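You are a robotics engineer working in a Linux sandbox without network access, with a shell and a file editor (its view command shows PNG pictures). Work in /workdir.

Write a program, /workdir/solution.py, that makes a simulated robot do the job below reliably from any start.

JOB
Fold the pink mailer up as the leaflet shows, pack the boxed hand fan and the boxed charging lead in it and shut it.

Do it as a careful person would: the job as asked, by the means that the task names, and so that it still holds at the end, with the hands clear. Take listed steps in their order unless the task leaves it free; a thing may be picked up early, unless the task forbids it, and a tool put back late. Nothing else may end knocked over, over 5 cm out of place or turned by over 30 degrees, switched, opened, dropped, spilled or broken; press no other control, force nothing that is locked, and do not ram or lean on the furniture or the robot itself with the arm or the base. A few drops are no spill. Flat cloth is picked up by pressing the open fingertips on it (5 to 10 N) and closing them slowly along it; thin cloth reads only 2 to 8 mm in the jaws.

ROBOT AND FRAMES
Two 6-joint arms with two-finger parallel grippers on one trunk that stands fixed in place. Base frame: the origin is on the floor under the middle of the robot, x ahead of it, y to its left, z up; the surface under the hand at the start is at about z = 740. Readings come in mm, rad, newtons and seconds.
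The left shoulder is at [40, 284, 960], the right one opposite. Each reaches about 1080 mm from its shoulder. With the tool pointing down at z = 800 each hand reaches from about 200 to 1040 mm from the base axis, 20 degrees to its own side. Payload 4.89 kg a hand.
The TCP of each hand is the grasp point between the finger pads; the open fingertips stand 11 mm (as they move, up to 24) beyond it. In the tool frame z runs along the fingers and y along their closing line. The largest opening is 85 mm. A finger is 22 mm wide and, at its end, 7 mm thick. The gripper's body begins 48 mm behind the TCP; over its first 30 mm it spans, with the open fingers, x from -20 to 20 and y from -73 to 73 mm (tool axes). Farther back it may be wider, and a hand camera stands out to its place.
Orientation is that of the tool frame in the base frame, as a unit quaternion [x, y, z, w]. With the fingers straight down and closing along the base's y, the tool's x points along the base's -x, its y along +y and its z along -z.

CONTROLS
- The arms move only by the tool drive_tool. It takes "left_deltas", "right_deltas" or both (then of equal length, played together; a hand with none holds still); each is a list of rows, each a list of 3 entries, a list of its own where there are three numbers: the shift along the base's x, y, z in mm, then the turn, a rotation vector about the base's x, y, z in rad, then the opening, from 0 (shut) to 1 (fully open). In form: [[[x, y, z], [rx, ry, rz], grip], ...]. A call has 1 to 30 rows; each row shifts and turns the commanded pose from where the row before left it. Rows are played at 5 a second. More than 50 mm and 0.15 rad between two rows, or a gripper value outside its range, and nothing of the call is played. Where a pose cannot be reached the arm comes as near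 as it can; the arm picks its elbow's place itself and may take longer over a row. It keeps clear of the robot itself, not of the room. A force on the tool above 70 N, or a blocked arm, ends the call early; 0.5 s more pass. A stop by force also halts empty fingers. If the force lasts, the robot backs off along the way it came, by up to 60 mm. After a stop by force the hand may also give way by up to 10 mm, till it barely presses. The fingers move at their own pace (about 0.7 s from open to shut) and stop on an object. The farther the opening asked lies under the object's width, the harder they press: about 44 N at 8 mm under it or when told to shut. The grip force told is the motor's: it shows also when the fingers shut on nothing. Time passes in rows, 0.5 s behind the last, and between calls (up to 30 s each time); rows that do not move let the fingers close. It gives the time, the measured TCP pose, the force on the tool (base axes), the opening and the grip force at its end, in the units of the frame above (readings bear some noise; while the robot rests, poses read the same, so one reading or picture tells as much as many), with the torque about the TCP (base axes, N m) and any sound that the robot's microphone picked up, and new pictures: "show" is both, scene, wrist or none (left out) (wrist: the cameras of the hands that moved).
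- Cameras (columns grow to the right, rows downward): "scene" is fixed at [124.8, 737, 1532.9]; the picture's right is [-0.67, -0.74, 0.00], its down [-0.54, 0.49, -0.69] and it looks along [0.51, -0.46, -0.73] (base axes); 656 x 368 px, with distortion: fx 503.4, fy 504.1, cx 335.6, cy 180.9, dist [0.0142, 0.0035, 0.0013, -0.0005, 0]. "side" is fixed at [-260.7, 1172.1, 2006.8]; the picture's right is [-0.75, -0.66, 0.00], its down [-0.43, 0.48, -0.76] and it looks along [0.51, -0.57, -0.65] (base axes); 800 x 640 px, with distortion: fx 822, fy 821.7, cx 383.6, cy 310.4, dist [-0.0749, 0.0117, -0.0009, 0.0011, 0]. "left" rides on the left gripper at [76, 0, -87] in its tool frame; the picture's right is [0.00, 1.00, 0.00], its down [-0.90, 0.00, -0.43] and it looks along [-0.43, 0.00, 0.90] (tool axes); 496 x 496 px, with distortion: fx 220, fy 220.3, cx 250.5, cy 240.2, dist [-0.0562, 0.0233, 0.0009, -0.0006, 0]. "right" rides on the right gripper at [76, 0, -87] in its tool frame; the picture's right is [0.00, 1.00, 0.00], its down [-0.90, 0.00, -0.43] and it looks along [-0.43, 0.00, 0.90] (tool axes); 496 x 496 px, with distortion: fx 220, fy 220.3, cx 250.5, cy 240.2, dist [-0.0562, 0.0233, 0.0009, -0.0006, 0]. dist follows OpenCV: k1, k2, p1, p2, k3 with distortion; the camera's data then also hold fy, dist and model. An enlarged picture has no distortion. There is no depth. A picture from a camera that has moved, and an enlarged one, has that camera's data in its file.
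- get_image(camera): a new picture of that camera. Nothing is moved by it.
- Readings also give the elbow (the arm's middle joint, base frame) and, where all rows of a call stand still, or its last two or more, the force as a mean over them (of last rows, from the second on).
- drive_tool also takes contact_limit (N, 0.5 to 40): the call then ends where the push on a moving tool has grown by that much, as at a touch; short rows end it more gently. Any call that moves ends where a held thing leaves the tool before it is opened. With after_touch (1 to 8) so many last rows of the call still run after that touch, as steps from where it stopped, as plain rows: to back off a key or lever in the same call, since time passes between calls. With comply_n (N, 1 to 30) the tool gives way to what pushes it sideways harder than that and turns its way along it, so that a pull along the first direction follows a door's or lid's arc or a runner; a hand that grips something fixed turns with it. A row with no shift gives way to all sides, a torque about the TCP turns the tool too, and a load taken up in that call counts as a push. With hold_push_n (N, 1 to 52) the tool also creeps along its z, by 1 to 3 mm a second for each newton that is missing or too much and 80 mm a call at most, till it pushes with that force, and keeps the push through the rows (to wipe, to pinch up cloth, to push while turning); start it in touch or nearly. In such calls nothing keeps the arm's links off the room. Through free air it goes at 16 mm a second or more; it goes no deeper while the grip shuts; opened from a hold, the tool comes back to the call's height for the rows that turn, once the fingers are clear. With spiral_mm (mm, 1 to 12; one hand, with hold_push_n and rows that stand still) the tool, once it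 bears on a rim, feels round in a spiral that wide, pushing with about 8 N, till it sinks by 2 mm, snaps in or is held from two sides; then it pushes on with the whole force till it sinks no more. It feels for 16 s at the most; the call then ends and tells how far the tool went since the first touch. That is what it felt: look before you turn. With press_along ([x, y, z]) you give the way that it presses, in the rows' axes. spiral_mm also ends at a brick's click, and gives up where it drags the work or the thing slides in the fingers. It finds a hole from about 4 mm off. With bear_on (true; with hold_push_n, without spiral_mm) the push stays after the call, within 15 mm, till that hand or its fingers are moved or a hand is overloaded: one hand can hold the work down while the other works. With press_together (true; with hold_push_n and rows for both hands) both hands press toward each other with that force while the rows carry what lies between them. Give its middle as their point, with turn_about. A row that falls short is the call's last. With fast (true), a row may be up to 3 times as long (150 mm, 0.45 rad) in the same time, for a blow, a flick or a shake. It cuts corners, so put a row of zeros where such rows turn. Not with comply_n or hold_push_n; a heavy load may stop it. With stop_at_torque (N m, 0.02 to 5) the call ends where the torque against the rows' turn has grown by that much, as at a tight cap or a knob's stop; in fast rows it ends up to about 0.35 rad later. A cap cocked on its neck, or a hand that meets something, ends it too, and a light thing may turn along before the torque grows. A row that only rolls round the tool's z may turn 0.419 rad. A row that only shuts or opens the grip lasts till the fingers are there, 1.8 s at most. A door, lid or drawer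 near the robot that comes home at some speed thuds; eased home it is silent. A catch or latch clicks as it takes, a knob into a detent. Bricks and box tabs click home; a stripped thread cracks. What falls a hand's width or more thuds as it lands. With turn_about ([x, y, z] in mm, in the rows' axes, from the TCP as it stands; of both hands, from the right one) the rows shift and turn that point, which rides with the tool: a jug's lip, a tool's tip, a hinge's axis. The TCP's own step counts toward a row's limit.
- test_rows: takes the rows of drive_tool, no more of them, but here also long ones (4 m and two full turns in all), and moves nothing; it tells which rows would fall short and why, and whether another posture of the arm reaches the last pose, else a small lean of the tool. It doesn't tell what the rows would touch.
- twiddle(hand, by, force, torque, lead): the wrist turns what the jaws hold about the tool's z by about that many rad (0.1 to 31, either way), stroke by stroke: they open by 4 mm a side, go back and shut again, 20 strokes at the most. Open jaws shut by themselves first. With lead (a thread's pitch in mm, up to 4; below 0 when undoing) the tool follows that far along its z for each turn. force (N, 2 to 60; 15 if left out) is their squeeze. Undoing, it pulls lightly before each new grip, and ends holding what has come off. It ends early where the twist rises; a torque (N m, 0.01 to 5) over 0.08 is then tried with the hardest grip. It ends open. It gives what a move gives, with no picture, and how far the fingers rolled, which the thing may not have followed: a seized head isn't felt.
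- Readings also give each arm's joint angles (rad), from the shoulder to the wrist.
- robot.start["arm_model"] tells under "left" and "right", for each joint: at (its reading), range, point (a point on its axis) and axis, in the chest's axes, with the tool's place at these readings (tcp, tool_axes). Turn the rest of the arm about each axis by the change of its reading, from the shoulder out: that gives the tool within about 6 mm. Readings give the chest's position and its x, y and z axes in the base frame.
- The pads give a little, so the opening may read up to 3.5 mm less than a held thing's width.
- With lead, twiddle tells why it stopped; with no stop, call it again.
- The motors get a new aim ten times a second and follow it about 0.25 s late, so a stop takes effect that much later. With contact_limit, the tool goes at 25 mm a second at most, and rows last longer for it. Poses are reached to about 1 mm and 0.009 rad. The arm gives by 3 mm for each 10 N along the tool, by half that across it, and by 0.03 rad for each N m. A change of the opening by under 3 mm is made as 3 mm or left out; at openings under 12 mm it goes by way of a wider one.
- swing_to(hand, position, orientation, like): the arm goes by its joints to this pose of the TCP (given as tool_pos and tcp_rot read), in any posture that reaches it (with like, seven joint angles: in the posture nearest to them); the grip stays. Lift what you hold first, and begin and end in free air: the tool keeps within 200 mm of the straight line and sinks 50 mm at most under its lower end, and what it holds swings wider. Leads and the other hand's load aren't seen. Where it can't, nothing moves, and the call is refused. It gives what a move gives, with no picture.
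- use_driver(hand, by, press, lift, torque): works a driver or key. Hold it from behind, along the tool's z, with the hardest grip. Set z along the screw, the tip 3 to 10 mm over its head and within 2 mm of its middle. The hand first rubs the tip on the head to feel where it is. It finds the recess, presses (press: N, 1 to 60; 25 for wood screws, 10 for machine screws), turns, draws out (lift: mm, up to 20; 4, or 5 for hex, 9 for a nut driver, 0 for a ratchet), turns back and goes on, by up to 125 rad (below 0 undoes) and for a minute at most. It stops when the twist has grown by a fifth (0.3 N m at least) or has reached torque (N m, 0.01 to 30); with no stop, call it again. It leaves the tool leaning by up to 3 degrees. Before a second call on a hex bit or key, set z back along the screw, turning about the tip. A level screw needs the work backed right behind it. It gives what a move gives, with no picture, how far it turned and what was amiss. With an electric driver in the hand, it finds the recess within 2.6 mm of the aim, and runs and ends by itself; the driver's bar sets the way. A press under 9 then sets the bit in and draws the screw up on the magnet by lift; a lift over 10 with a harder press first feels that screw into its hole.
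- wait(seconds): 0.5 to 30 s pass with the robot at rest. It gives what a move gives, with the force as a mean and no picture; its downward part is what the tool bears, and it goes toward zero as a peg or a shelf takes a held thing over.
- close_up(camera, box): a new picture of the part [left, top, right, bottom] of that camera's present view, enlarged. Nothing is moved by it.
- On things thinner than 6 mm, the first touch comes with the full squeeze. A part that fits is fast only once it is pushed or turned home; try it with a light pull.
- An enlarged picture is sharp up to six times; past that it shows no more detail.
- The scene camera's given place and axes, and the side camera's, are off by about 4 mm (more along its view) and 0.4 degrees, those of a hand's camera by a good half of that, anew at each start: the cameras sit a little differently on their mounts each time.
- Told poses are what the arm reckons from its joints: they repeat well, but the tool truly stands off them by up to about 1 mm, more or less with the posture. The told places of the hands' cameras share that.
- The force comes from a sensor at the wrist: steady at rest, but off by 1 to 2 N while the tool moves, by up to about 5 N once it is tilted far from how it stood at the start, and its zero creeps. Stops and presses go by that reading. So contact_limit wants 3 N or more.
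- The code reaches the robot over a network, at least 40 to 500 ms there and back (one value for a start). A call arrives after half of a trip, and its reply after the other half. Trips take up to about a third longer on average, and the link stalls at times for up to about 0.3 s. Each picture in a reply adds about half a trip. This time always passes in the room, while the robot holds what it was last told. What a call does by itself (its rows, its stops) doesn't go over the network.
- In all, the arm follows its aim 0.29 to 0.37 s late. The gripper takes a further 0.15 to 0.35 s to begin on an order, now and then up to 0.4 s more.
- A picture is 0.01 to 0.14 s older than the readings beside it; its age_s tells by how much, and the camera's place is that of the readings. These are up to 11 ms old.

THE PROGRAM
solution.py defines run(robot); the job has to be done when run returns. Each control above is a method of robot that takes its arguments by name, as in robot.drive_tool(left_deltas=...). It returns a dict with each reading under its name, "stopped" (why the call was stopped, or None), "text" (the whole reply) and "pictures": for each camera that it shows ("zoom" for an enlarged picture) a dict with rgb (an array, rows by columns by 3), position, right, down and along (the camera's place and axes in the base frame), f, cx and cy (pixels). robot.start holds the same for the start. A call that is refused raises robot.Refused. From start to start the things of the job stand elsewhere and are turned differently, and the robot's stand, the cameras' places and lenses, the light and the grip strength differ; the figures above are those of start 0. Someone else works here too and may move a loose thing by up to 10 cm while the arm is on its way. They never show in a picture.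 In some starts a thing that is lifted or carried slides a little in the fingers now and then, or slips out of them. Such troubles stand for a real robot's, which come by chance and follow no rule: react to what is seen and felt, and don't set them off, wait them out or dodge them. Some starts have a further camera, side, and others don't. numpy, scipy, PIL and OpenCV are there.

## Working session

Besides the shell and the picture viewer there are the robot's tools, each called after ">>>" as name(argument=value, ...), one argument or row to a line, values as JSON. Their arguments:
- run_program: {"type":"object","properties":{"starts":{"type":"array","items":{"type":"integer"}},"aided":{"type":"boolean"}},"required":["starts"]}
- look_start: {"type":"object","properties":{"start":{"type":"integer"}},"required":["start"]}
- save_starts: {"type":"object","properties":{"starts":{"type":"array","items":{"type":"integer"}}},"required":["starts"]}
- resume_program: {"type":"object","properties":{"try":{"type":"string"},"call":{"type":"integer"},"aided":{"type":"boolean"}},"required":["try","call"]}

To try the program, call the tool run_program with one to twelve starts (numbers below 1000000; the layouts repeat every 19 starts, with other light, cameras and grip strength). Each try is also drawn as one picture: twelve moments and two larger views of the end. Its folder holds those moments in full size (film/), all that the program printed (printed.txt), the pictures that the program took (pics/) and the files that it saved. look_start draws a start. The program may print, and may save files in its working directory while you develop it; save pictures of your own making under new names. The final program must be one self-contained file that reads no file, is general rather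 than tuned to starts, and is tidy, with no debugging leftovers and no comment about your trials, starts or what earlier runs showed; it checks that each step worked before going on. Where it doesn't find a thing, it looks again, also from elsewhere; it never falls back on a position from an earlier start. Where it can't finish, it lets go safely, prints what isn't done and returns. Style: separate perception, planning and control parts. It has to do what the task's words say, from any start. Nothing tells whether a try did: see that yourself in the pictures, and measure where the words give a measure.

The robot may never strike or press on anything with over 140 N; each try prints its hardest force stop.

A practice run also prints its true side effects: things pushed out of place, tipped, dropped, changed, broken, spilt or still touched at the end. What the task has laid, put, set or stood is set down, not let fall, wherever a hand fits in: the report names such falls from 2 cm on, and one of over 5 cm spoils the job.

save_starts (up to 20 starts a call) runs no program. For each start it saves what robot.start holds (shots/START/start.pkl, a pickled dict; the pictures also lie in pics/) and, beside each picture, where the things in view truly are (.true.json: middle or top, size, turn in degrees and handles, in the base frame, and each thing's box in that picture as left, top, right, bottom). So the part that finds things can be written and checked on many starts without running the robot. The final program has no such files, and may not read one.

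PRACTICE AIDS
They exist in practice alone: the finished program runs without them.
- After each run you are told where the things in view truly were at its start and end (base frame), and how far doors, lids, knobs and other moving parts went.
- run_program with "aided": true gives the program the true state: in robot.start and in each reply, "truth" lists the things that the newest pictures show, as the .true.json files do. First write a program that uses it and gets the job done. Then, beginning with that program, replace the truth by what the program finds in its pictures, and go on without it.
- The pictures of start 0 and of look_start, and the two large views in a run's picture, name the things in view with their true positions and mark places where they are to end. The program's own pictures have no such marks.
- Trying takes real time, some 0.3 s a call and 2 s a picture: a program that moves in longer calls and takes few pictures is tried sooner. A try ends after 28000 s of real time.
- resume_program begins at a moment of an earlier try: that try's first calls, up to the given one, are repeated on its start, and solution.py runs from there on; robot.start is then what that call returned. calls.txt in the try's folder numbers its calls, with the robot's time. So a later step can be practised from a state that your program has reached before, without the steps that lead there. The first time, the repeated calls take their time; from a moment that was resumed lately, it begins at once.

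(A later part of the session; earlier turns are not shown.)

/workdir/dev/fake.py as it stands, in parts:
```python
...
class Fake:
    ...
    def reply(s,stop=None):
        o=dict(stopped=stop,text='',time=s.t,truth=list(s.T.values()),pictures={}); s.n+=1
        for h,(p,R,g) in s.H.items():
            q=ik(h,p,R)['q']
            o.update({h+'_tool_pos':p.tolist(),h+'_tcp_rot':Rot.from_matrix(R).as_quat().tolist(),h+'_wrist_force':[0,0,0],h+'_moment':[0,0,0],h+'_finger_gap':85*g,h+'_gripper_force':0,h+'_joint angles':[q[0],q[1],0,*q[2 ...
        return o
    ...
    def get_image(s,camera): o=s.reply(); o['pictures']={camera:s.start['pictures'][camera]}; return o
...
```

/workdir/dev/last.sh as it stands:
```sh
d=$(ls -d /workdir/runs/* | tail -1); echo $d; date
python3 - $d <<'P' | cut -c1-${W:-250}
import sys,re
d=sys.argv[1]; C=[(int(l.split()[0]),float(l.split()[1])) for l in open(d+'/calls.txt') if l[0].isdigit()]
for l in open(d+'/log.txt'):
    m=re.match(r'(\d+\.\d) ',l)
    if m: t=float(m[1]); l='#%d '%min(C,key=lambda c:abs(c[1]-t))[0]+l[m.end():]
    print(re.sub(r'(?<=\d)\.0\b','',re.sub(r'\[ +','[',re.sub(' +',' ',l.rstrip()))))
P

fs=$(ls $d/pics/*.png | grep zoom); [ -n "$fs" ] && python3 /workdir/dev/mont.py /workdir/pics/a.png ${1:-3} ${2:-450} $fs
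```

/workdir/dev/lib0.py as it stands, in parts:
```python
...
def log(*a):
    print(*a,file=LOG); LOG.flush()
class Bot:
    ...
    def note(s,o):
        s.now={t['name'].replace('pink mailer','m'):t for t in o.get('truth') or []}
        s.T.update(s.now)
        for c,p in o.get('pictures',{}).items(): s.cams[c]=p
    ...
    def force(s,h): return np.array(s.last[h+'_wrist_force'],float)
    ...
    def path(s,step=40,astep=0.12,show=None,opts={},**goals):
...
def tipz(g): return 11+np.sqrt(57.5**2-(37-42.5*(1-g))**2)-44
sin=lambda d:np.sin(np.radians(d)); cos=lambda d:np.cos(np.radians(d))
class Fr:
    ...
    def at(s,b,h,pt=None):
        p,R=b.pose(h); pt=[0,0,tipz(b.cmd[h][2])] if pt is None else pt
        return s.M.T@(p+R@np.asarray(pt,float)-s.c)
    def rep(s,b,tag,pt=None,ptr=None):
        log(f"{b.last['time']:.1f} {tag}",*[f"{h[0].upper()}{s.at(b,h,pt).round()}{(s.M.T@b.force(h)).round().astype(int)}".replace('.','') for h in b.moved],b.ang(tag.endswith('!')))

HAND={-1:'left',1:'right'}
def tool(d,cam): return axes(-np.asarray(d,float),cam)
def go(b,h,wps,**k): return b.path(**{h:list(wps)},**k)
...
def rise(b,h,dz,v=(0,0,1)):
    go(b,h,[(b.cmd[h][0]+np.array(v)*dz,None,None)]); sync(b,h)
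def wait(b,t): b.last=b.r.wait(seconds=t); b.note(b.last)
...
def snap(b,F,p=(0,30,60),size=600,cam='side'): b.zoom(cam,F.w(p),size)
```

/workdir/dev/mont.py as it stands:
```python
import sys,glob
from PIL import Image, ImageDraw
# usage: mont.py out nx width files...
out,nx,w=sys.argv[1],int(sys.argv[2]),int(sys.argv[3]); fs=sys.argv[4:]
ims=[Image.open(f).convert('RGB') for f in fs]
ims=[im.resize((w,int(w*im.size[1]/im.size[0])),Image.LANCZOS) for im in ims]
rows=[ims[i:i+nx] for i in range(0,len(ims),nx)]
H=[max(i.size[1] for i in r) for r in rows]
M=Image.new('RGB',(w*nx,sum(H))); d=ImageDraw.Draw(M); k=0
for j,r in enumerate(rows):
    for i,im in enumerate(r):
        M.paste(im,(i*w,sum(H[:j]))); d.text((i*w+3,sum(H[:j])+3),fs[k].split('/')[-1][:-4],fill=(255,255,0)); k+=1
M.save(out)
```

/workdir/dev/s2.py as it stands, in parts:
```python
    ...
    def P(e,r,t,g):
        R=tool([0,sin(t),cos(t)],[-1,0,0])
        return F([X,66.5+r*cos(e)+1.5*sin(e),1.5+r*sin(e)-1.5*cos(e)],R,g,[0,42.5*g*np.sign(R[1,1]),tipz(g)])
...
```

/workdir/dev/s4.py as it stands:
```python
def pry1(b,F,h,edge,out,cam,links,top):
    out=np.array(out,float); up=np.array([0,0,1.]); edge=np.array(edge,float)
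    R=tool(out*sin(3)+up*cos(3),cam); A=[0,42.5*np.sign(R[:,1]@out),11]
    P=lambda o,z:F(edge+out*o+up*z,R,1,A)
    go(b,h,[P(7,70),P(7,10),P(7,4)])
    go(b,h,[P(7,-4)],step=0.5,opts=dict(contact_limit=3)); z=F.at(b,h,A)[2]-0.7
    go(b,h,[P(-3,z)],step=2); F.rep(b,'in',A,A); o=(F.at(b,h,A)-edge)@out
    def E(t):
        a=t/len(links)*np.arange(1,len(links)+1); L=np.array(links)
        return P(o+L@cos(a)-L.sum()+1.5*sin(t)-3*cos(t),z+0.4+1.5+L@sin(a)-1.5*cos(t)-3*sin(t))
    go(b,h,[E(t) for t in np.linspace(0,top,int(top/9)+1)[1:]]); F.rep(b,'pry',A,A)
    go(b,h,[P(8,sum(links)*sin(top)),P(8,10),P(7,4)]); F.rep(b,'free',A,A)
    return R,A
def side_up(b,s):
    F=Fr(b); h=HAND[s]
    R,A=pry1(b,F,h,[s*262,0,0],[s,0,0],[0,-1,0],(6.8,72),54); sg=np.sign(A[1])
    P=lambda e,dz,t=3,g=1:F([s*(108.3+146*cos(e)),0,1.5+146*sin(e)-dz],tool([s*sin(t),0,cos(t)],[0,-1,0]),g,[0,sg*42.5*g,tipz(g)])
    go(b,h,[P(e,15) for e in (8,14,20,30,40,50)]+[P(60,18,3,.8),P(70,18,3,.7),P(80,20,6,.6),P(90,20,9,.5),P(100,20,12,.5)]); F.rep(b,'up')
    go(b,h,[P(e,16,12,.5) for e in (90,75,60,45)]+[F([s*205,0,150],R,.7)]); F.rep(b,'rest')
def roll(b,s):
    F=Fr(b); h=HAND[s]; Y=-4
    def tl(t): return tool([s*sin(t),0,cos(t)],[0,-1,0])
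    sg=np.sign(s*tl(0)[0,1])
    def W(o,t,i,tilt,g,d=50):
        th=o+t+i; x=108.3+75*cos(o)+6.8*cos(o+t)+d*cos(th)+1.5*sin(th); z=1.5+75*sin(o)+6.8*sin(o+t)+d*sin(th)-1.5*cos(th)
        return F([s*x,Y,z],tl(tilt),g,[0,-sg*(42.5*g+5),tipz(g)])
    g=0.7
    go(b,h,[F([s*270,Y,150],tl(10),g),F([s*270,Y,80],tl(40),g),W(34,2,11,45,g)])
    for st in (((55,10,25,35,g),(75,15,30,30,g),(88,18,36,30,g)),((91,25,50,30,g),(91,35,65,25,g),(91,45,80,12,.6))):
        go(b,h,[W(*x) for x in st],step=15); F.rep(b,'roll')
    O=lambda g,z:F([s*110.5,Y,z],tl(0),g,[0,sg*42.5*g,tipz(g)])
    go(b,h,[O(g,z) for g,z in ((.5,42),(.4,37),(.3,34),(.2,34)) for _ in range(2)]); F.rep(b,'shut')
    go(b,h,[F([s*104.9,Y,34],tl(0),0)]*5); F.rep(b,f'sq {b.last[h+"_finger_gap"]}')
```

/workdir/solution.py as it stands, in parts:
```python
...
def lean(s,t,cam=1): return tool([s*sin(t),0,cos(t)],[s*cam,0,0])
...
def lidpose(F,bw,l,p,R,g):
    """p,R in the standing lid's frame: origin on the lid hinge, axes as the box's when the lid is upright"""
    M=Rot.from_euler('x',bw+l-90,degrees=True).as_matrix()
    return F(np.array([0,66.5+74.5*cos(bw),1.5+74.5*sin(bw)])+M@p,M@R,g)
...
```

```bash
cd /workdir; bash dev/last.sh 1 656
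```

```text
/workdir/runs/036_start5
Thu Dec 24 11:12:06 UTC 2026
#101 sq! R[105 -8 34][-8 0 5] FW=87 LBE=90 LFE=90 RBE=90 RFE=90 RIW=110 ROW=90 RWT=70 m[626. 191. 742. -90. 0.]
#106 in L[-261 1 0][-6 -2 2] BW=87 m[627. 188. 742. -90. 0.]
#107 pry L[-231 0 60][-4 0 1] LIW=24 LWT=29
#108 free L[-269 -0 3][0 0 0] LIW=7 LWT=9 m[627. 190. 742. -90. 0.]
#109 up L[-62 0 130][-1 0 1] LIW=18 LOW=83 LWT=25 L=-6
#110 rest L[-206 1 149][0 0 0] LIW=8 LOW=37 LWT=11
#112 roll L[-101 -4 98][-2 -1 -1] LIW=19 LOW=90 LWT=27
#113 roll L[-91 -4 48][0 0 3] LIW=25 LOW=88 LWT=98 RWT=72
 ! {'stopped': 'stopped in row 6 (left hand): the held thing left the tool; the commanded pose is now t
#115 shut L[-100 -4 34][4 0 0] LIW=68 LWT=95 RIW=108
#116 sq 19.5 L[-102 -5 35][6 -1 3] LIW=79 LWT=87 m[627. 192. 741. -90. 0.]
#117 open! L[-102 -3 36][1 0 0] R[105 -9 35][1 -1 -1] BW=87 FW=86 LBE=90 LFE=90 LIW=72 LOW=89 LWT=84 L=-6 RBE=90 RFE=90 RIW=106 ROW=90 RWT=74 m[626. 192. 741. -90. 0.]
#119 done! R[107 -8 125][0 -1 0] BW=87 FW=86 LBE=88 LFE=88 LIW=49 LOW=75 LWT=64 L=-6 RBE=90 RFE=90 RIW=105 ROW=90 RWT=74 m[625. 205. 769. -91. 15.]
```

View /workdir/pics/a.png

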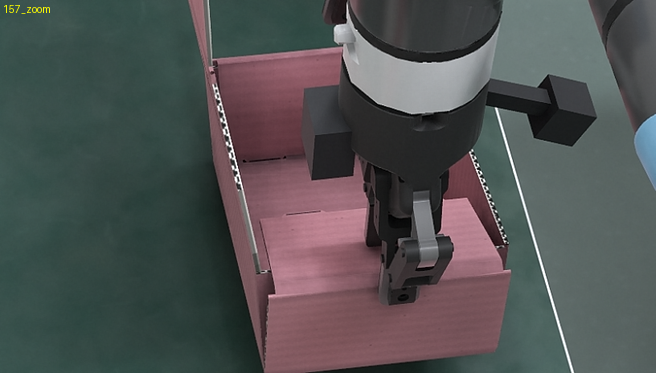

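```bash
cd /workdir/dev; python3 - <<'P'
s=open('s4.py').read()
s=s[:s.index("    O=lambda g,z:F([s*110.5")]+'''def lock(b,s):
    F=Fr(b); h=HAND[s]; Y=-4; R=tool([0,0,1],[0,-1,0]); sg=np.sign(s*R[0,1])
    O=lambda g,z:F([s*110.5,Y,z],R,g,[0,sg*42.5*g,tipz(g)])
    go(b,h,[O(g,z) for g,z in ((.5,42),(.42,34),(.42,24),(.42,14))for _ in range(2)]); F.rep(b,'down')
    go(b,h,[O(g,14) for g in (.32,.22,.14) for _ in range(3)]); F.rep(b,f'shut {b.last[h+"_finger_gap"]} {b.last[h+"_gripper_force"]}')
    go(b,h,[F([s*104.9,Y,14],R,0)]*4); F.rep(b,f'sq {b.last[h+"_finger_gap"]}')
    go(b,h,[F([s*104.9,Y,14],R,.12)]*4); F.rep(b,f'ease {b.last[h+"_finger_gap"]} {b.last[h+"_gripper_force"]}')
    for z in (8,5,2,-1,-4):
        go(b,h,[F([s*104.9,Y,z],R,.12)]*2); F.rep(b,f'z{z}')
        if b.force(h)[2]>25: break
    go(b,h,[(None,None,0)]*4); F.rep(b,f'sq {b.last[h+"_finger_gap"]}')
    go(b,h,[(None,None,.25)]*4); F.rep(b,'open')
    go(b,h,[F([s*104.9,Y,20],R,.25)]*2); F.rep(b,'up')
'''
s=s.replace("""    go(b,h,[P(-3,z)],step=2); F.rep(b,'in',A,A); o=(F.at(b,h,A)-edge)@out""","""    go(b,h,[P(-2,z)],step=2); o=-2
    f=(F.M.T@b.force(h))@out; o-=np.clip((13-f)/3,0,4); go(b,h,[P(o,z)]); F.rep(b,f'in {f:.0f}',A,A); o+=3""")
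open('s4.py','w').write(s)
P
cat > r.py <<'P'
def run(robot):
    b=Bot(robot); F=Fr(b); lock(b,1); go(b,'right',[(None,None,0)]*4)
    rise(b,'left',60); go(b,'left',[F([-225,0,90],tool([0,0,1],[0,-1,0]),1)])
    side_up(b,-1); roll(b,-1); lock(b,-1)
    b.path(left=[(None,None,.4)]*5,right=[(None,None,.4)]*5); F.rep(b,'open!')
    rise(b,'left',90); rise(b,'right',90); F.rep(b,'done!')
P
cat lib0.py s1.py s2.py s3.py s4.py r.py > ../solution.py; python3 fake.py 5 625 190 -90
```

```text
dry run ok: t 71 calls 41
```

>>> resume_program(
  try="035_start5",
  call=99,
  aided=true,
)

```text
start 5: the program ran to its end; ended at 328 s after 42 calls; force stops 0; side effects: none; picture: runs/037_start5/film.png
truly, at the start (base frame, mm): pink mailer middle [672.0, 166.0, 741.0], turned -92.0 degrees; boxed hand fan middle [630.0, -183.0, 758.0], turned 29.0 degrees; pink mailer inside top [676.0, 166.0, 743.0], turned -92.0 degrees; boxed charging lead middle [839.0, -143.0, 749.0], turned -35.0 degrees; pink mailer left front ear middle [574.0, 305.0, 741.0], turned to -0.0 degrees (shut 90.0, open 0.0); pink mailer left outer wall middle [677.0, 312.0, 741.0], turned to -0.0 degrees (shut 90.0, open 0.0); pink mailer left wall top middle [678.0, 353.0, 741.0], turned to 0.0 degrees (shut 90.0, open 0.0); pink mailer left inner wall middle [680.0, 393.0, 741.0], turned to 0.0 degrees (shut 90.0, open 0.0); electric cross screwdriver middle [663.0, -521.0, 899.0], turned 0.0 degrees; pink mailer right inner wall middle [664.0, -61.0, 741.0], turned to 0.0 degrees (shut 90.0, open 0.0); cross screwdriver middle [748.0, -521.0, 841.0], turned 0.0 degrees; pink mailer right wall top middle [665.0, -21.0, 741.0], turned to 0.0 degrees (shut 90.0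, open 0.0); pink mailer front wall middle [568.0, 170.0, 741.0], turned to 0.0 degrees (shut 90.0, open 0.0); way bar (green end pushed in: it drives in; red: o middle [663.0, -526.0, 848.0], slid to 5.0 (shut -5.0, open 5.0); pink mailer left back ear middle [779.0, 298.0, 741.0], turned to 0.0 degrees (shut 90.0, open 0.0); pink mailer right outer wall middle [667.0, 20.0, 741.0], turned to -0.0 degrees (shut 90.0, open 0.0)
truly, at the end (base frame, mm): pink mailer middle [628.0, 192.0, 741.0], turned -90.0 degrees; boxed hand fan middle [630.0, -183.0, 758.0], turned 29.0 degrees; pink mailer inside top [632.0, 191.0, 743.0], turned -90.0 degrees; boxed charging lead middle [839.0, -143.0, 749.0], turned -35.0 degrees; pink mailer left wall top middle [628.0, 297.0, 817.0], turned to 89.1 degrees (shut 90.0, open 0.0); pink mailer right wall top middle [627.0, 86.0, 817.0], turned to 86.9 degrees (shut 90.0, open 0.0); pink mailer left lid wing middle [704.0, 316.0, 881.0], turned to 0.0 degrees (shut 90.0, open 0.0); pink mailer right lid wing middle [703.0, 66.0, 882.0], turned to 0.3 degrees (shut 90.0, open 0.0); pink mailer left inner wall middle [628.0, 293.0, 780.0], turned to 90.3 degrees (shut 90.0, open 0.0); pink mailer left outer wall middle [628.0, 300.0, 779.0], turned to 89.6 degrees (shut 90.0, open 0.0); pink mailer right inner wall middle [627.0, 90.0, 780.0], turned to 92.6 degrees (shut 90.0, open 0.0); pink mailer right outer wall middle [627.0, 83.0, 779.0], turned to 89.6 degrees (shut 90.0, open 0.0); pink mailer left front ear middle [591.0, 297.0, 778.0], turned to 89.6 degrees (shut 90.0, open 0.0); pink mailer right front ear middle [590.0, 87.0, 778.0], turned to 89.6 degrees (shut 90.0, open 0.0); pink mailer left back ear middle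 [665.0, 296.0, 778.0], turned to 89.6 degrees (shut 90.0, open 0.0); pink mailer right back ear middle [664.0, 86.0, 778.0], turned to 89.6 degrees (shut 90.0, open 0.0)
truly, parts that move: pink mailer left front ear turns from 90 (shut) to 0 (open) degrees: -0 at the start, -0 to 90.6 on the way, 89.6 at the end; pink mailer left outer wall turns from 90 (shut) to 0 (open) degrees: -0 at the start, -0.4 to 90.3 on the way, 89.6 at the end; pink mailer left wall top turns from 90 (shut) to 0 (open) degrees: 0 at the start, -0.8 to 98.7 on the way, 89.1 at the end; pink mailer left inner wall turns from 90 (shut) to 0 (open) degrees: 0 at the start, 0 to 108 on the way, 90.3 at the end; pink mailer right inner wall turns from 90 (shut) to 0 (open) degrees: 0 at the start, 0 to 109 on the way, 92.6 at the end; pink mailer right wall top turns from 90 (shut) to 0 (open) degrees: 0 at the start, -0.7 to 99.3 on the way, 86.9 at the end; pink mailer front wall turns from 90 (shut) to 0 (open) degrees: 0 at the start, 0 to 89 on the way, 89 at the end; way bar (green end pushed in: it drives in; red: o slides from -5 (shut) to 5 (open) mm: 5 at the start, 5 to 5 on the way, 5 at the end
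```

```bash
cd /workdir; bash dev/last.sh 1 656 2>/dev/null
```

```text
/workdir/runs/037_start5
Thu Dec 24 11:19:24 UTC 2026
 ! {'stopped': 'stopped in row 8 (right hand): the held thing left the tool; the commanded pose is now
#101 down R[93 -3 15][2 0 4] BW=87 FW=88 LBE=90 LFE=90 RBE=90 RFE=90 RIW=58 ROW=90 RWT=99 m[626. 191. 742. -90. 0.]
#102 shut 14.9 10.3 R[103 -3 16][-7 0 4] RIW=103 RWT=71
#103 sq 9.2 R[105 -3 16][-1 -2 7] RIW=109
#104 ease 10.6 0.3 R[104 -3 14][0 -1 0] RIW=103 RWT=77
#105 z8 R[105 -4 9][-1 0 0] RIW=100 RWT=80
 ! {'heard': 'click, click'}
#106 z5 R[105 -3 6][1 1 2]
#107 z2 R[105 -3 6][0 0 8]
#108 z-1 R[104 -3 6][1 -1 13] RIW=98 RWT=82
#109 z-4 R[104 -3 5][3 -3 18] RIW=92 RWT=87
#110 sq 9.2 R[105 -3 5][5 -4 17]
#111 open R[105 -2 6][1 -3 2]
#112 up R[105 -4 20][1 -1 0]
#119 in 4 L[-260 1 0][-9 0 1] m[628. 189. 741. -90. 0.]
#120 pry L[-231 1 61][-4 0 2] LIW=31 LWT=22
#121 free L[-269 1 4][0 0 0] LIW=9 LWT=5 m[628. 192. 742. -90. 0.]
#122 up L[-63 1 130][-1 0 1] LIW=24 LOW=84 LWT=18 L=-6
#123 rest L[-206 0 150][0 0 0] LIW=12 LOW=37 LWT=8
#125 roll L[-101 -4 97][-2 -1 0] LIW=27 LOW=90 LWT=21
#126 roll L[-91 -3 48][0 0 2] LOW=88 LWT=96
#127 down L[-93 -3 16][0 -1 6] LIW=58 LWT=99
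#128 shut 13.9 8.5 L[-104 -3 16][4 -1 6] LIW=105 LWT=70
#129 sq 9.2 L[-105 -4 16][2 -1 5] LIW=108 LOW=90 LWT=72
#130 ease 10.6 0.4 L[-105 -4 15][1 0 -1] LIW=102 LWT=78
 ! {'heard': 'click, click'}
#131 z8 L[-105 -4 8][1 0 -1] LIW=99 LWT=81
#132 z5 L[-105 -3 6][0 -1 3] BW=89
#133 z2 L[-105 -3 6][0 -3 9] LWT=83
#134 z-1 L[-105 -3 6][0 -4 14] LIW=93 LWT=87
#135 z-4 L[-105 -3 5][0 -3 20] LIW=91 LWT=90
#136 sq 9.2 L[-105 -2 6][1 -3 21]
#137 open L[-105 -3 6][0 0 2]
#138 up L[-106 -3 20][0 0 0]
#139 open! L[-107 -1 21][0 0 0] R[104 -4 22][0 -1 0] BW=89 FW=89 LBE=90 LFE=90 LIW=90 LOW=90 LWT=89 L=-6 RBE=90 RFE=90 RIW=93 ROW=90 RWT=87 m[628. 192. 741. -90. 0.]
#141 done! R[105 -4 112][0 0 -1] BW=89 FW=89 LBE=90 LFE=90 LIW=90 LOW=90 LWT=89 L=-6 RBE=90 RFE=90 RIW=93 ROW=90 RWT=87 m[628. 192. 741. -90. 0.]
```

```bash
cd /workdir/dev; cat > s5.py <<'P'
def pick(b,name,width,z):
    t=b.T[name]; a=t['yaw']; x=np.array([cos(a),sin(a),0]); x*=-np.sign(x[1]) or 1; R=tool([0,0,1],x); c=np.array(t['centre'],float); g=width/85
    P=lambda zz,gg:(np.array([c[0],c[1],740+zz+tipz(g)]),R,gg)
    go(b,'right',[P(140,1),P(z,1)]); go(b,'right',[P(z,g-.08)]*4); log('gap',b.last['right_finger_gap'],b.last['right_gripper_force'])
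    go(b,'right',[P(z+120,g-.08)]*3); log('load',b.last['right_mean force']); return g
def pack(b):
    h='right'; F=Fr(b); go(b,'left',[F([-230,-20,150],tool([0,0,1],[0,-1,0]),1)])
    g=pick(b,'boxed charging lead',45,4); R=lean(1,0); pt=[0,0,tipz(g)]
    go(b,h,[F([200,-20,125],R,g-.08,pt),F([0,-5,125],R,g-.08,pt),F([0,0,90],R,g-.08,pt),F([0,0,7.5],R,g-.08,pt)]); F.rep(b,'lead in')
    go(b,h,[(None,None,g+.1)]*4); rise(b,h,85); F.rep(b,'out'); R2=tool([0,0,1],[0,-1,0])
    go(b,h,[F([0,-30,100],R,.6),F([0,-41,100],R2,.6),F([0,-41,8],R2,.6)]); go(b,h,[F([0,-1,8],R2,.6)],step=10); F.rep(b,'pushed')
    go(b,h,[F([0,-10,8],R2,.6),F([0,-20,125],R2,.6),F([200,-20,125],R2,1)]); log(b.T['boxed charging lead'])
    g=pick(b,'boxed hand fan',50,20); pt=[0,0,tipz(g)]; F=Fr(b); R3=tool([0,sin(12),cos(12)],[1,0,0])
    go(b,h,[F([270,-20,140],R,g-.08,pt),F([0,-10,140],R,g-.08,pt),F([0,-5,100],R,g-.08,pt),F([0,-13,54],R3,g-.08,pt),F([0,-17,46],R3,g-.08,pt)]); F.rep(b,'fan over')
    go(b,h,[F([0,-17,28.5],R3,g-.08,pt)],step=6); F.rep(b,'fan in')
    go(b,h,[(None,None,g+.12)]*4); F.rep(b,'let go'); go(b,h,[F([0,-14,50],R3,g+.12,pt),F([0,-15,100],R,g+.12,pt)]); F.rep(b,'out!'); log(b.T['boxed charging lead']); log(b.T['boxed hand fan'])
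def wingpose(F,s,l,w,g,back=0,t=15):
    M=Rot.from_euler('z',-s*w,degrees=True).as_matrix()
    return lidpose(F,89,l,np.array([s*96.4,0,0])+M@[s*(40+back*sin(t)),0,84+back*cos(t)],M@lean(s,t),g)
def wings(b):
    F=Fr(b); both=lambda *a,**k:b.path(**{HAND[s]:[wingpose(F,s,*x) for x in a] for s in (1,-1)},**k)
    go(b,'right',[F([150,-30,130],lean(1,0),.6)])
    b.path(**{HAND[s]:[F([s*170,-20,235],lean(s,15),.6)] for s in (1,-1)})
    both((-5,0,.6,75),(-5,0,.6,0)); F.rep(b,'around')
    both(*[(-5,0,0)]*5); F.rep(b,f'pinch {b.last["left_finger_gap"]} {b.last["right_finger_gap"]}')
    both(*[(-5,w,0) for w in range(12,97,12)]); F.rep(b,'folded')
    for ls in ((3,11,19),(27,35),(43,52)): both(*[(l,96,0) for l in ls]); F.rep(b,f'l{ls[-1]}')
    snap(b,F,(0,0,80),450,'scene')
P
cat > r.py <<'P'
def run(robot):
    b=Bot(robot); b.note(robot.get_image(camera='scene')); b.note(robot.get_image(camera='side'))
    b.T.setdefault('boxed charging lead',dict(centre=[839,-143,749],yaw=-35)); b.T.setdefault('boxed hand fan',dict(centre=[630,-183,758],yaw=29))
    pack(b); wings(b)
P
cat lib0.py s[1-9].py r.py > ../solution.py; python3 fake.py 5 625 190 -90
```

```text
Traceback (most recent call last):
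  File "/workdir/dev/fake.py", line 73, in <module>
    r=Fake(int(sys.argv[1]),[float(x) for x in sys.argv[2:5]] or None); solution.run(r); print('dry run ok: t',round(r.t),'calls',r.n)
                                                                        ~~~~~~~~~~~~^^^
  File "/workdir/solution.py", line 257, in run
    pack(b); wings(b)
    ~~~~^^^
  File "/workdir/solution.py", line 233, in pack
    g=pick(b,'boxed charging lead',45,4); R=lean(1,0); pt=[0,0,tipz(g)]
  File "/workdir/solution.py", line 230, in pick
    go(b,'right',[P(z+120,g-.08)]*3); log('load',b.last['right_mean force']); return g
                                                 ~~~~~~^^^^^^^^^^^^^^^^^^^^
KeyError: 'right_mean force'
```

```bash
cd /workdir/dev; sed -i "s/h+'_moment':\[0,0,0\]/h+'_moment':[0,0,0],h+'_mean force':[0,0,0]/" fake.py; sed -i "s/b.last\['right_mean force'\]/b.last.get('right_mean force')/" s5.py; cat lib0.py s[1-9].py r.py > ../solution.py; python3 fake.py 5 625 190 -90;  python3 fake.py 5 540 120 -90; python3 fake.py 5 680 70 -90
```

```text
dry run ok: t 61 calls 28
dry run ok: t 61 calls 28
dry run ok: t 60 calls 28
```

>>> resume_program(
  try="037_start5",
  call=141,
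  aided=true,
)

```text
start 5: the program ran to its end; ended at 395 s after 29 calls; force stops 0; side effects: mailer right dust is still touched; mailer left dust is still touched; picture: runs/038_start5/film.png
truly, at the start (base frame, mm): pink mailer middle [672.0, 166.0, 741.0], turned -92.0 degrees; boxed hand fan middle [630.0, -183.0, 758.0], turned 29.0 degrees; pink mailer inside top [676.0, 166.0, 743.0], turned -92.0 degrees; boxed charging lead middle [839.0, -143.0, 749.0], turned -35.0 degrees; pink mailer left front ear middle [574.0, 305.0, 741.0], turned to -0.0 degrees (shut 90.0, open 0.0); pink mailer left outer wall middle [677.0, 312.0, 741.0], turned to -0.0 degrees (shut 90.0, open 0.0); pink mailer left wall top middle [678.0, 353.0, 741.0], turned to 0.0 degrees (shut 90.0, open 0.0); pink mailer left inner wall middle [680.0, 393.0, 741.0], turned to 0.0 degrees (shut 90.0, open 0.0); electric cross screwdriver middle [663.0, -521.0, 899.0], turned 0.0 degrees; pink mailer right inner wall middle [664.0, -61.0, 741.0], turned to 0.0 degrees (shut 90.0, open 0.0); cross screwdriver middle [748.0, -521.0, 841.0], turned 0.0 degrees; pink mailer right wall top middle [665.0, -21.0, 741.0], turned to 0.0 degrees (shut 90.0, open 0.0); pink mailer front wall middle [568.0, 170.0, 741.0], turned to 0.0 degrees (shut 90.0, open 0.0); way bar (green end pushed in: it drives in; red: o middle [663.0, -526.0, 848.0], slid to 5.0 (shut -5.0, open 5.0); pink mailer left back ear middle [779.0, 298.0, 741.0], turned to 0.0 degrees (shut 90.0, open 0.0); pink mailer right outer wall middle [667.0, 20.0, 741.0], turned to -0.0 degrees (shut 90.0, open 0.0)
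truly, at the end (base frame, mm): pink mailer middle [630.0, 193.0, 742.0], turned -91.0 degrees; boxed hand fan middle [637.0, -173.0, 758.0], turned 29.0 degrees; boxed charging lead middle [657.0, 194.0, 753.0], turned -90.0 degrees; pink mailer right lid wing middle [625.0, 99.0, 835.0], turned to 95.3 degrees (shut 90.0, open 0.0); pink mailer left lid wing middle [627.0, 286.0, 836.0], turned to 97.1 degrees (shut 90.0, open 0.0); pink mailer left wall top middle [631.0, 298.0, 818.0], turned to 88.9 degrees (shut 90.0, open 0.0); pink mailer right wall top middle [629.0, 88.0, 817.0], turned to 86.7 degrees (shut 90.0, open 0.0); pink mailer left front ear middle [594.0, 299.0, 779.0], turned to 89.6 degrees (shut 90.0, open 0.0); pink mailer right front ear middle [592.0, 89.0, 778.0], turned to 89.6 degrees (shut 90.0, open 0.0); pink mailer left inner wall middle [631.0, 295.0, 781.0], turned to 90.6 degrees (shut 90.0, open 0.0); pink mailer left outer wall middle [631.0, 302.0, 780.0], turned to 89.6 degrees (shut 90.0, open 0.0); pink mailer right outer wall middle [629.0, 85.0, 779.0], turned to 89.7 degrees (shut 90.0, open 0.0); pink mailer left back ear middle [666.0, 298.0, 778.0], turned to 89.6 degrees (shut 90.0, open 0.0); pink mailer lid middle [644.0, 193.0, 858.0], turned to 50.4 degrees (shut 90.0, open 0.0); pink mailer front wall middle [563.0, 194.0, 779.0], turned to 89.4 degrees (shut 90.0, open 0.0); pink mailer tuck flap middle [564.0, 193.0, 915.0], turned to 7.4 degrees (shut 90.0, open 0.0)
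truly, parts that move: pink mailer left front ear turns from 90 (shut) to 0 (open) degrees: -0 at the start, -0 to 90.5 on the way, 89.6 at the end; pink mailer left outer wall turns from 90 (shut) to 0 (open) degrees: -0 at the start, -0.4 to 90.3 on the way, 89.6 at the end; pink mailer left wall top turns from 90 (shut) to 0 (open) degrees: 0 at the start, -0.8 to 98.7 on the way, 88.9 at the end; pink mailer left inner wall turns from 90 (shut) to 0 (open) degrees: 0 at the start, 0 to 108 on the way, 90.6 at the end; pink mailer right inner wall turns from 90 (shut) to 0 (open) degrees: 0 at the start, 0 to 109 on the way, 92.7 at the end; pink mailer right wall top turns from 90 (shut) to 0 (open) degrees: 0 at the start, 0 to 99.3 on the way, 86.7 at the end; pink mailer front wall turns from 90 (shut) to 0 (open) degrees: 0 at the start, 0 to 89.4 on the way, 89.4 at the end; way bar (green end pushed in: it drives in; red: o slides from -5 (shut) to 5 (open) mm: 5 at the start, 5 to 5 on the way, 5 at the end
```

```bash
cd /workdir; W=200 bash dev/last.sh 1 656 2>/dev/null
```

```text
/workdir/runs/038_start5
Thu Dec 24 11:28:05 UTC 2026
gap 44.6 21.6
load [-1.07, -0.15, 0.02]
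#148 lead in R[-1 1 6][0 -1 0] BW=89 FW=89 LBE=90 LFE=90 LIW=90 LOW=90 LWT=89 L=-6 RFE=90 RIW=93 ROW=90 RWT=87 TF=7 m[628. 192. 741. -90. 0.]
#150 out R[-1 1 93][0 0 -1]
#152 pushed R[1 -1 8][0 -1 0]
{'name': 'boxed charging lead', 'centre': [660, 192, 752], 'size': [85, 45, 18], 'yaw': -90, 'tilt': 0, 'foot_top_z': [743, 761]}
gap 46.9 17.3
 ! {'stopped': 'stopped in row 2 (right hand): the held thing left the tool; the commanded pose is now
load [-0.94, -0.24, -0.03]
#158 fan over R[-1 -18 45][0 0 0]
#159 fan in R[-1 -18 27][0 0 0]
#160 let go R[-1 -17 31][0 0 0]
#161 out! R[-0 -15 103][0 -1 -1] BW=89 FW=89 LBE=90 LFE=90 LIW=90 LOW=90 LWT=89 L=-6 RFE=90 RIW=93 ROW=90 RWT=87 TF=7 m[628. 192. 741. -90. 0.]
{'name': 'boxed charging lead', 'centre': [660, 192, 752], 'size': [85, 45, 18], 'yaw': -90, 'tilt': 0, 'foot_top_z': [743, 761]}
{'name': 'boxed hand fan', 'centre': [637, -173, 758], 'size': [165, 50, 36], 'yaw': 29, 'tilt': 0, 'foot_top_z': [740, 776]}
#164 around R[136 76 159][1 0 0] L[-137 77 159][0 -1 1]
#165 pinch 2.6 2.6 R[136 76 160][0 -1 0] L[-137 76 159][0 0 0]
#166 folded R[92 36 164][1 -1 0] L[-94 36 164][-2 0 -1] LLW=97 RLW=95 m[627. 194. 742. -91. 0.]
#167 l19 R[92 3 145][1 0 3] L[-94 4 144][-3 -3 -4] L=17 m[629. 194. 742. -91. 0.]
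#168 l35 R[92 -12 125][1 1 2] L[-94 -12 124][-5 -3 -4] L=33
#169 l52 R[92 -23 99][1 -1 3] L[-93 -22 98][-5 -4 -7] L=50
```

View /workdir/pics/a.png

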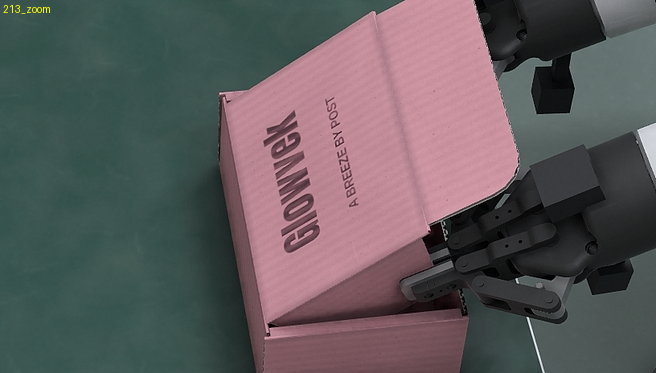

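```bash
cd /workdir/dev; python3 - <<'P'
s=open('s5.py').read()
s=s.replace("g-.08","g-.15").replace("[P(z,g-.15)]*4","[P(z,g-.15)]*7").replace("    go(b,'right',[P(z+120,g-.15)]*3); log('load',b.last.get('right_mean force')); return g",
"""    for dz in (8,40,120):
        go(b,'right',[P(z+dz,g-.15)]*4,step=15); log('load',b.last.get('right_mean force'),b.last['right_moment'],b.last['right_finger_gap'],b.T[name]['centre'],b.T[name]['tilt'])
    return g""").replace("    g=pick(b,'boxed hand fan'","def pack2(b):\n    h='right'; R=lean(1,0)\n    g=pick(b,'boxed hand fan'")
s=s.replace("t=15):","t=25):").replace("(40+back","(50+back").replace("84+back","86+back").replace("((3,11,19),(27,35),(43,52))","((3,11,19,27),(35,42,47))").replace("    snap(b,F,(0,0,80),450,'scene')\n","")
s=s.replace("    go(b,'right',[F([150,-30,130],lean(1,0),.6)])\n","").replace("F([s*170,-20,235],lean(s,15),.6)","F([s*180,-20,228],lean(s,25),.6)")
s+='''def tuck(b):
    F=Fr(b); h='right'; RL=tool([0,0,1],[0,-1,0])
    def P(l,tf,g,back=0):
        M=Rot.from_euler('x',tf,degrees=True).as_matrix()
        return lidpose(F,89,l,np.array([40,0,129])+M@[0,0,38+back],M@lean(1,0),g)
    b.path(left=[F([-105,-15,100],RL,.5)],right=[F([40,-20,300],lean(1,0),.6),P(-5,7,.6,60)])
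    b.path(left=[F([-105,-15,45],RL,.5)]+[F([-105,-15,45],RL,0)]*5,right=[P(-5,7,.6)]+[P(-5,7,0)]*5); F.rep(b,f'pinch {b.last["left_finger_gap"]} {b.last["right_finger_gap"]}')
    go(b,h,[P(-5-tf/11,tf,0) for tf in range(15,116,10)]); F.rep(b,'bent'); wait(b,5)
    go(b,h,[P(-8,tf,0) for tf in range(105,60,-10)]); F.rep(b,'back')
    b.path(left=[(None,None,.5)]*5+[F([-105,-15,110],RL,.5)],right=[P(-8,65,.4)]*5+[P(-8,65,.4,60)]); F.rep(b,'free')
    go(b,h,[F([180,-50,250],lean(1,25),.6)])
def cappose(F,l,tf,r=45,up=0,X=25):
    a=89+l; C=np.array([X,66.5+74.5*cos(89)+129*cos(a),76+129*sin(a)]); half=(180-tf)/2; m=a+tf+half
    z=np.array([0,cos(m),sin(m)]); g=2*(r*sin(half)+1.5*cos(half))/85
    return F(C+z*(r*cos(half)-1.5*sin(half)-up),tool(-z,[1,0,0]),g)
def shut(b):
    F=Fr(b); h='right'
    go(b,h,[wingpose(F,1,47,96,.2)]*5+[wingpose(F,1,47,96,.2,70)]); F.rep(b,'right off')
    p=wingpose(F,1,47,96,.2,70); go(b,h,[(p[0]+F.M@[90,0,30],None,None),F([150,-40,215],lean(1,0),.9),cappose(F,47,60,up=50),cappose(F,47,60)]); F.rep(b,'cap')
    p=wingpose(F,-1,47,96,.2,70); go(b,'left',[wingpose(F,-1,47,96,.2)]*5+[p,(p[0]+F.M@[-90,0,30],None,None)]); F.rep(b,'left off')
    snap(b,F,(0,0,80),450,'scene')
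    for st in (((47,70),(47,80),(48,90)),((49,100),(50,110)),((55,110),(60,110)),((66,108),)):
        go(b,h,[cappose(F,*x) for x in st for _ in range(2)]); F.rep(b,f'cap{st[-1]}')
    snap(b,F,(0,0,80),450,'scene')
    def Q(l,t):
        a=89+l; R=tool([0,-sin(t),cos(t)],[1,0,0]); return F([25,67.8+86*cos(a)+1.5*sin(a),76+86*sin(a)-1.5*cos(a)],R,1,[0,42.5*np.sign(R[1,1]),11])
    for st in (((66,20),(66,20),(72,15)),((80,10),(86,5)),((91,5),),((93,5),)):
        go(b,h,[Q(*x) for x in st for _ in range(2)]); F.rep(b,f'press{st[-1]}')
    wait(b,8); rise(b,h,100); F.rep(b,'done!'); wait(b,10); F.rep(b,'later')
    snap(b,F,(0,0,80),450,'scene')
'''
open('s5.py','w').write(s)
P
cat > r.py <<'P'
def run(robot):
    b=Bot(robot); b.T.setdefault('boxed charging lead',{}); b.T.setdefault('boxed hand fan',dict(centre=[637,-173,758],yaw=29))
    F=Fr(b); go(b,'right',[F([200,-20,125],lean(1,0),1)])
    pack2(b); tuck(b); wings(b); shut(b)
P
cat lib0.py s[1-9].py r.py > ../solution.py; python3 fake.py 5 625 190 -90;  python3 fake.py 5 540 120 -90
```

```text
WARN ['tuck:261', 'run:289'] right reach -6
WARN ['tuck:262', 'run:289'] right reach 6
WARN ['tuck:263', 'run:289'] right wrist low [[534.0, 76.0, 797.0], [443.0, 165.0, 797.0], [428.0, 150.0, 894.0]]
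WARN ['tuck:264', 'run:289'] right wrist low [[513.0, 74.0, 813.0], [421.0, 161.0, 813.0], [410.0, 150.0, 912.0]]
WARN ['shut:275', 'run:289'] left elbow/wrist [0.1 0.9 2.5 4.7 1.7 0.1]
WARN ['shut:278', 'run:289'] left elbow/wrist [-0.3  0.8  2.7  4.8  1.3 -0. ]
WARN ['shut:283', 'run:289'] left elbow/wrist [-0.3  0.8  2.7  4.8  1.3 -0. ]
WARN ['rise:95', 'shut:284'] left elbow/wrist [-0.3  0.8  2.7  4.8  1.3 -0. ]
dry run ok: t 105 calls 40
WARN ['tuck:263', 'run:289'] right wrist low [[451.0, 9.0, 797.0], [358.0, 96.0, 797.0], [343.0, 80.0, 894.0]]
WARN ['tuck:264', 'run:289'] right wrist low [[431.0, 7.0, 813.0], [336.0, 92.0, 813.0], [325.0, 80.0, 912.0]]
WARN ['shut:275', 'run:289'] left elbow/wrist [0.4 0.9 2.6 4.7 2.  0.2]
WARN ['shut:278', 'run:289'] left elbow/wrist [-0.   1.1  2.8  5.1  1.6  0.1]
WARN ['shut:283', 'run:289'] left elbow/wrist [-0.   1.1  2.8  5.1  1.6  0.1]
WARN ['rise:95', 'shut:284'] left elbow/wrist [-0.   1.1  2.8  5.1  1.6  0.1]
dry run ok: t 105 calls 40
```

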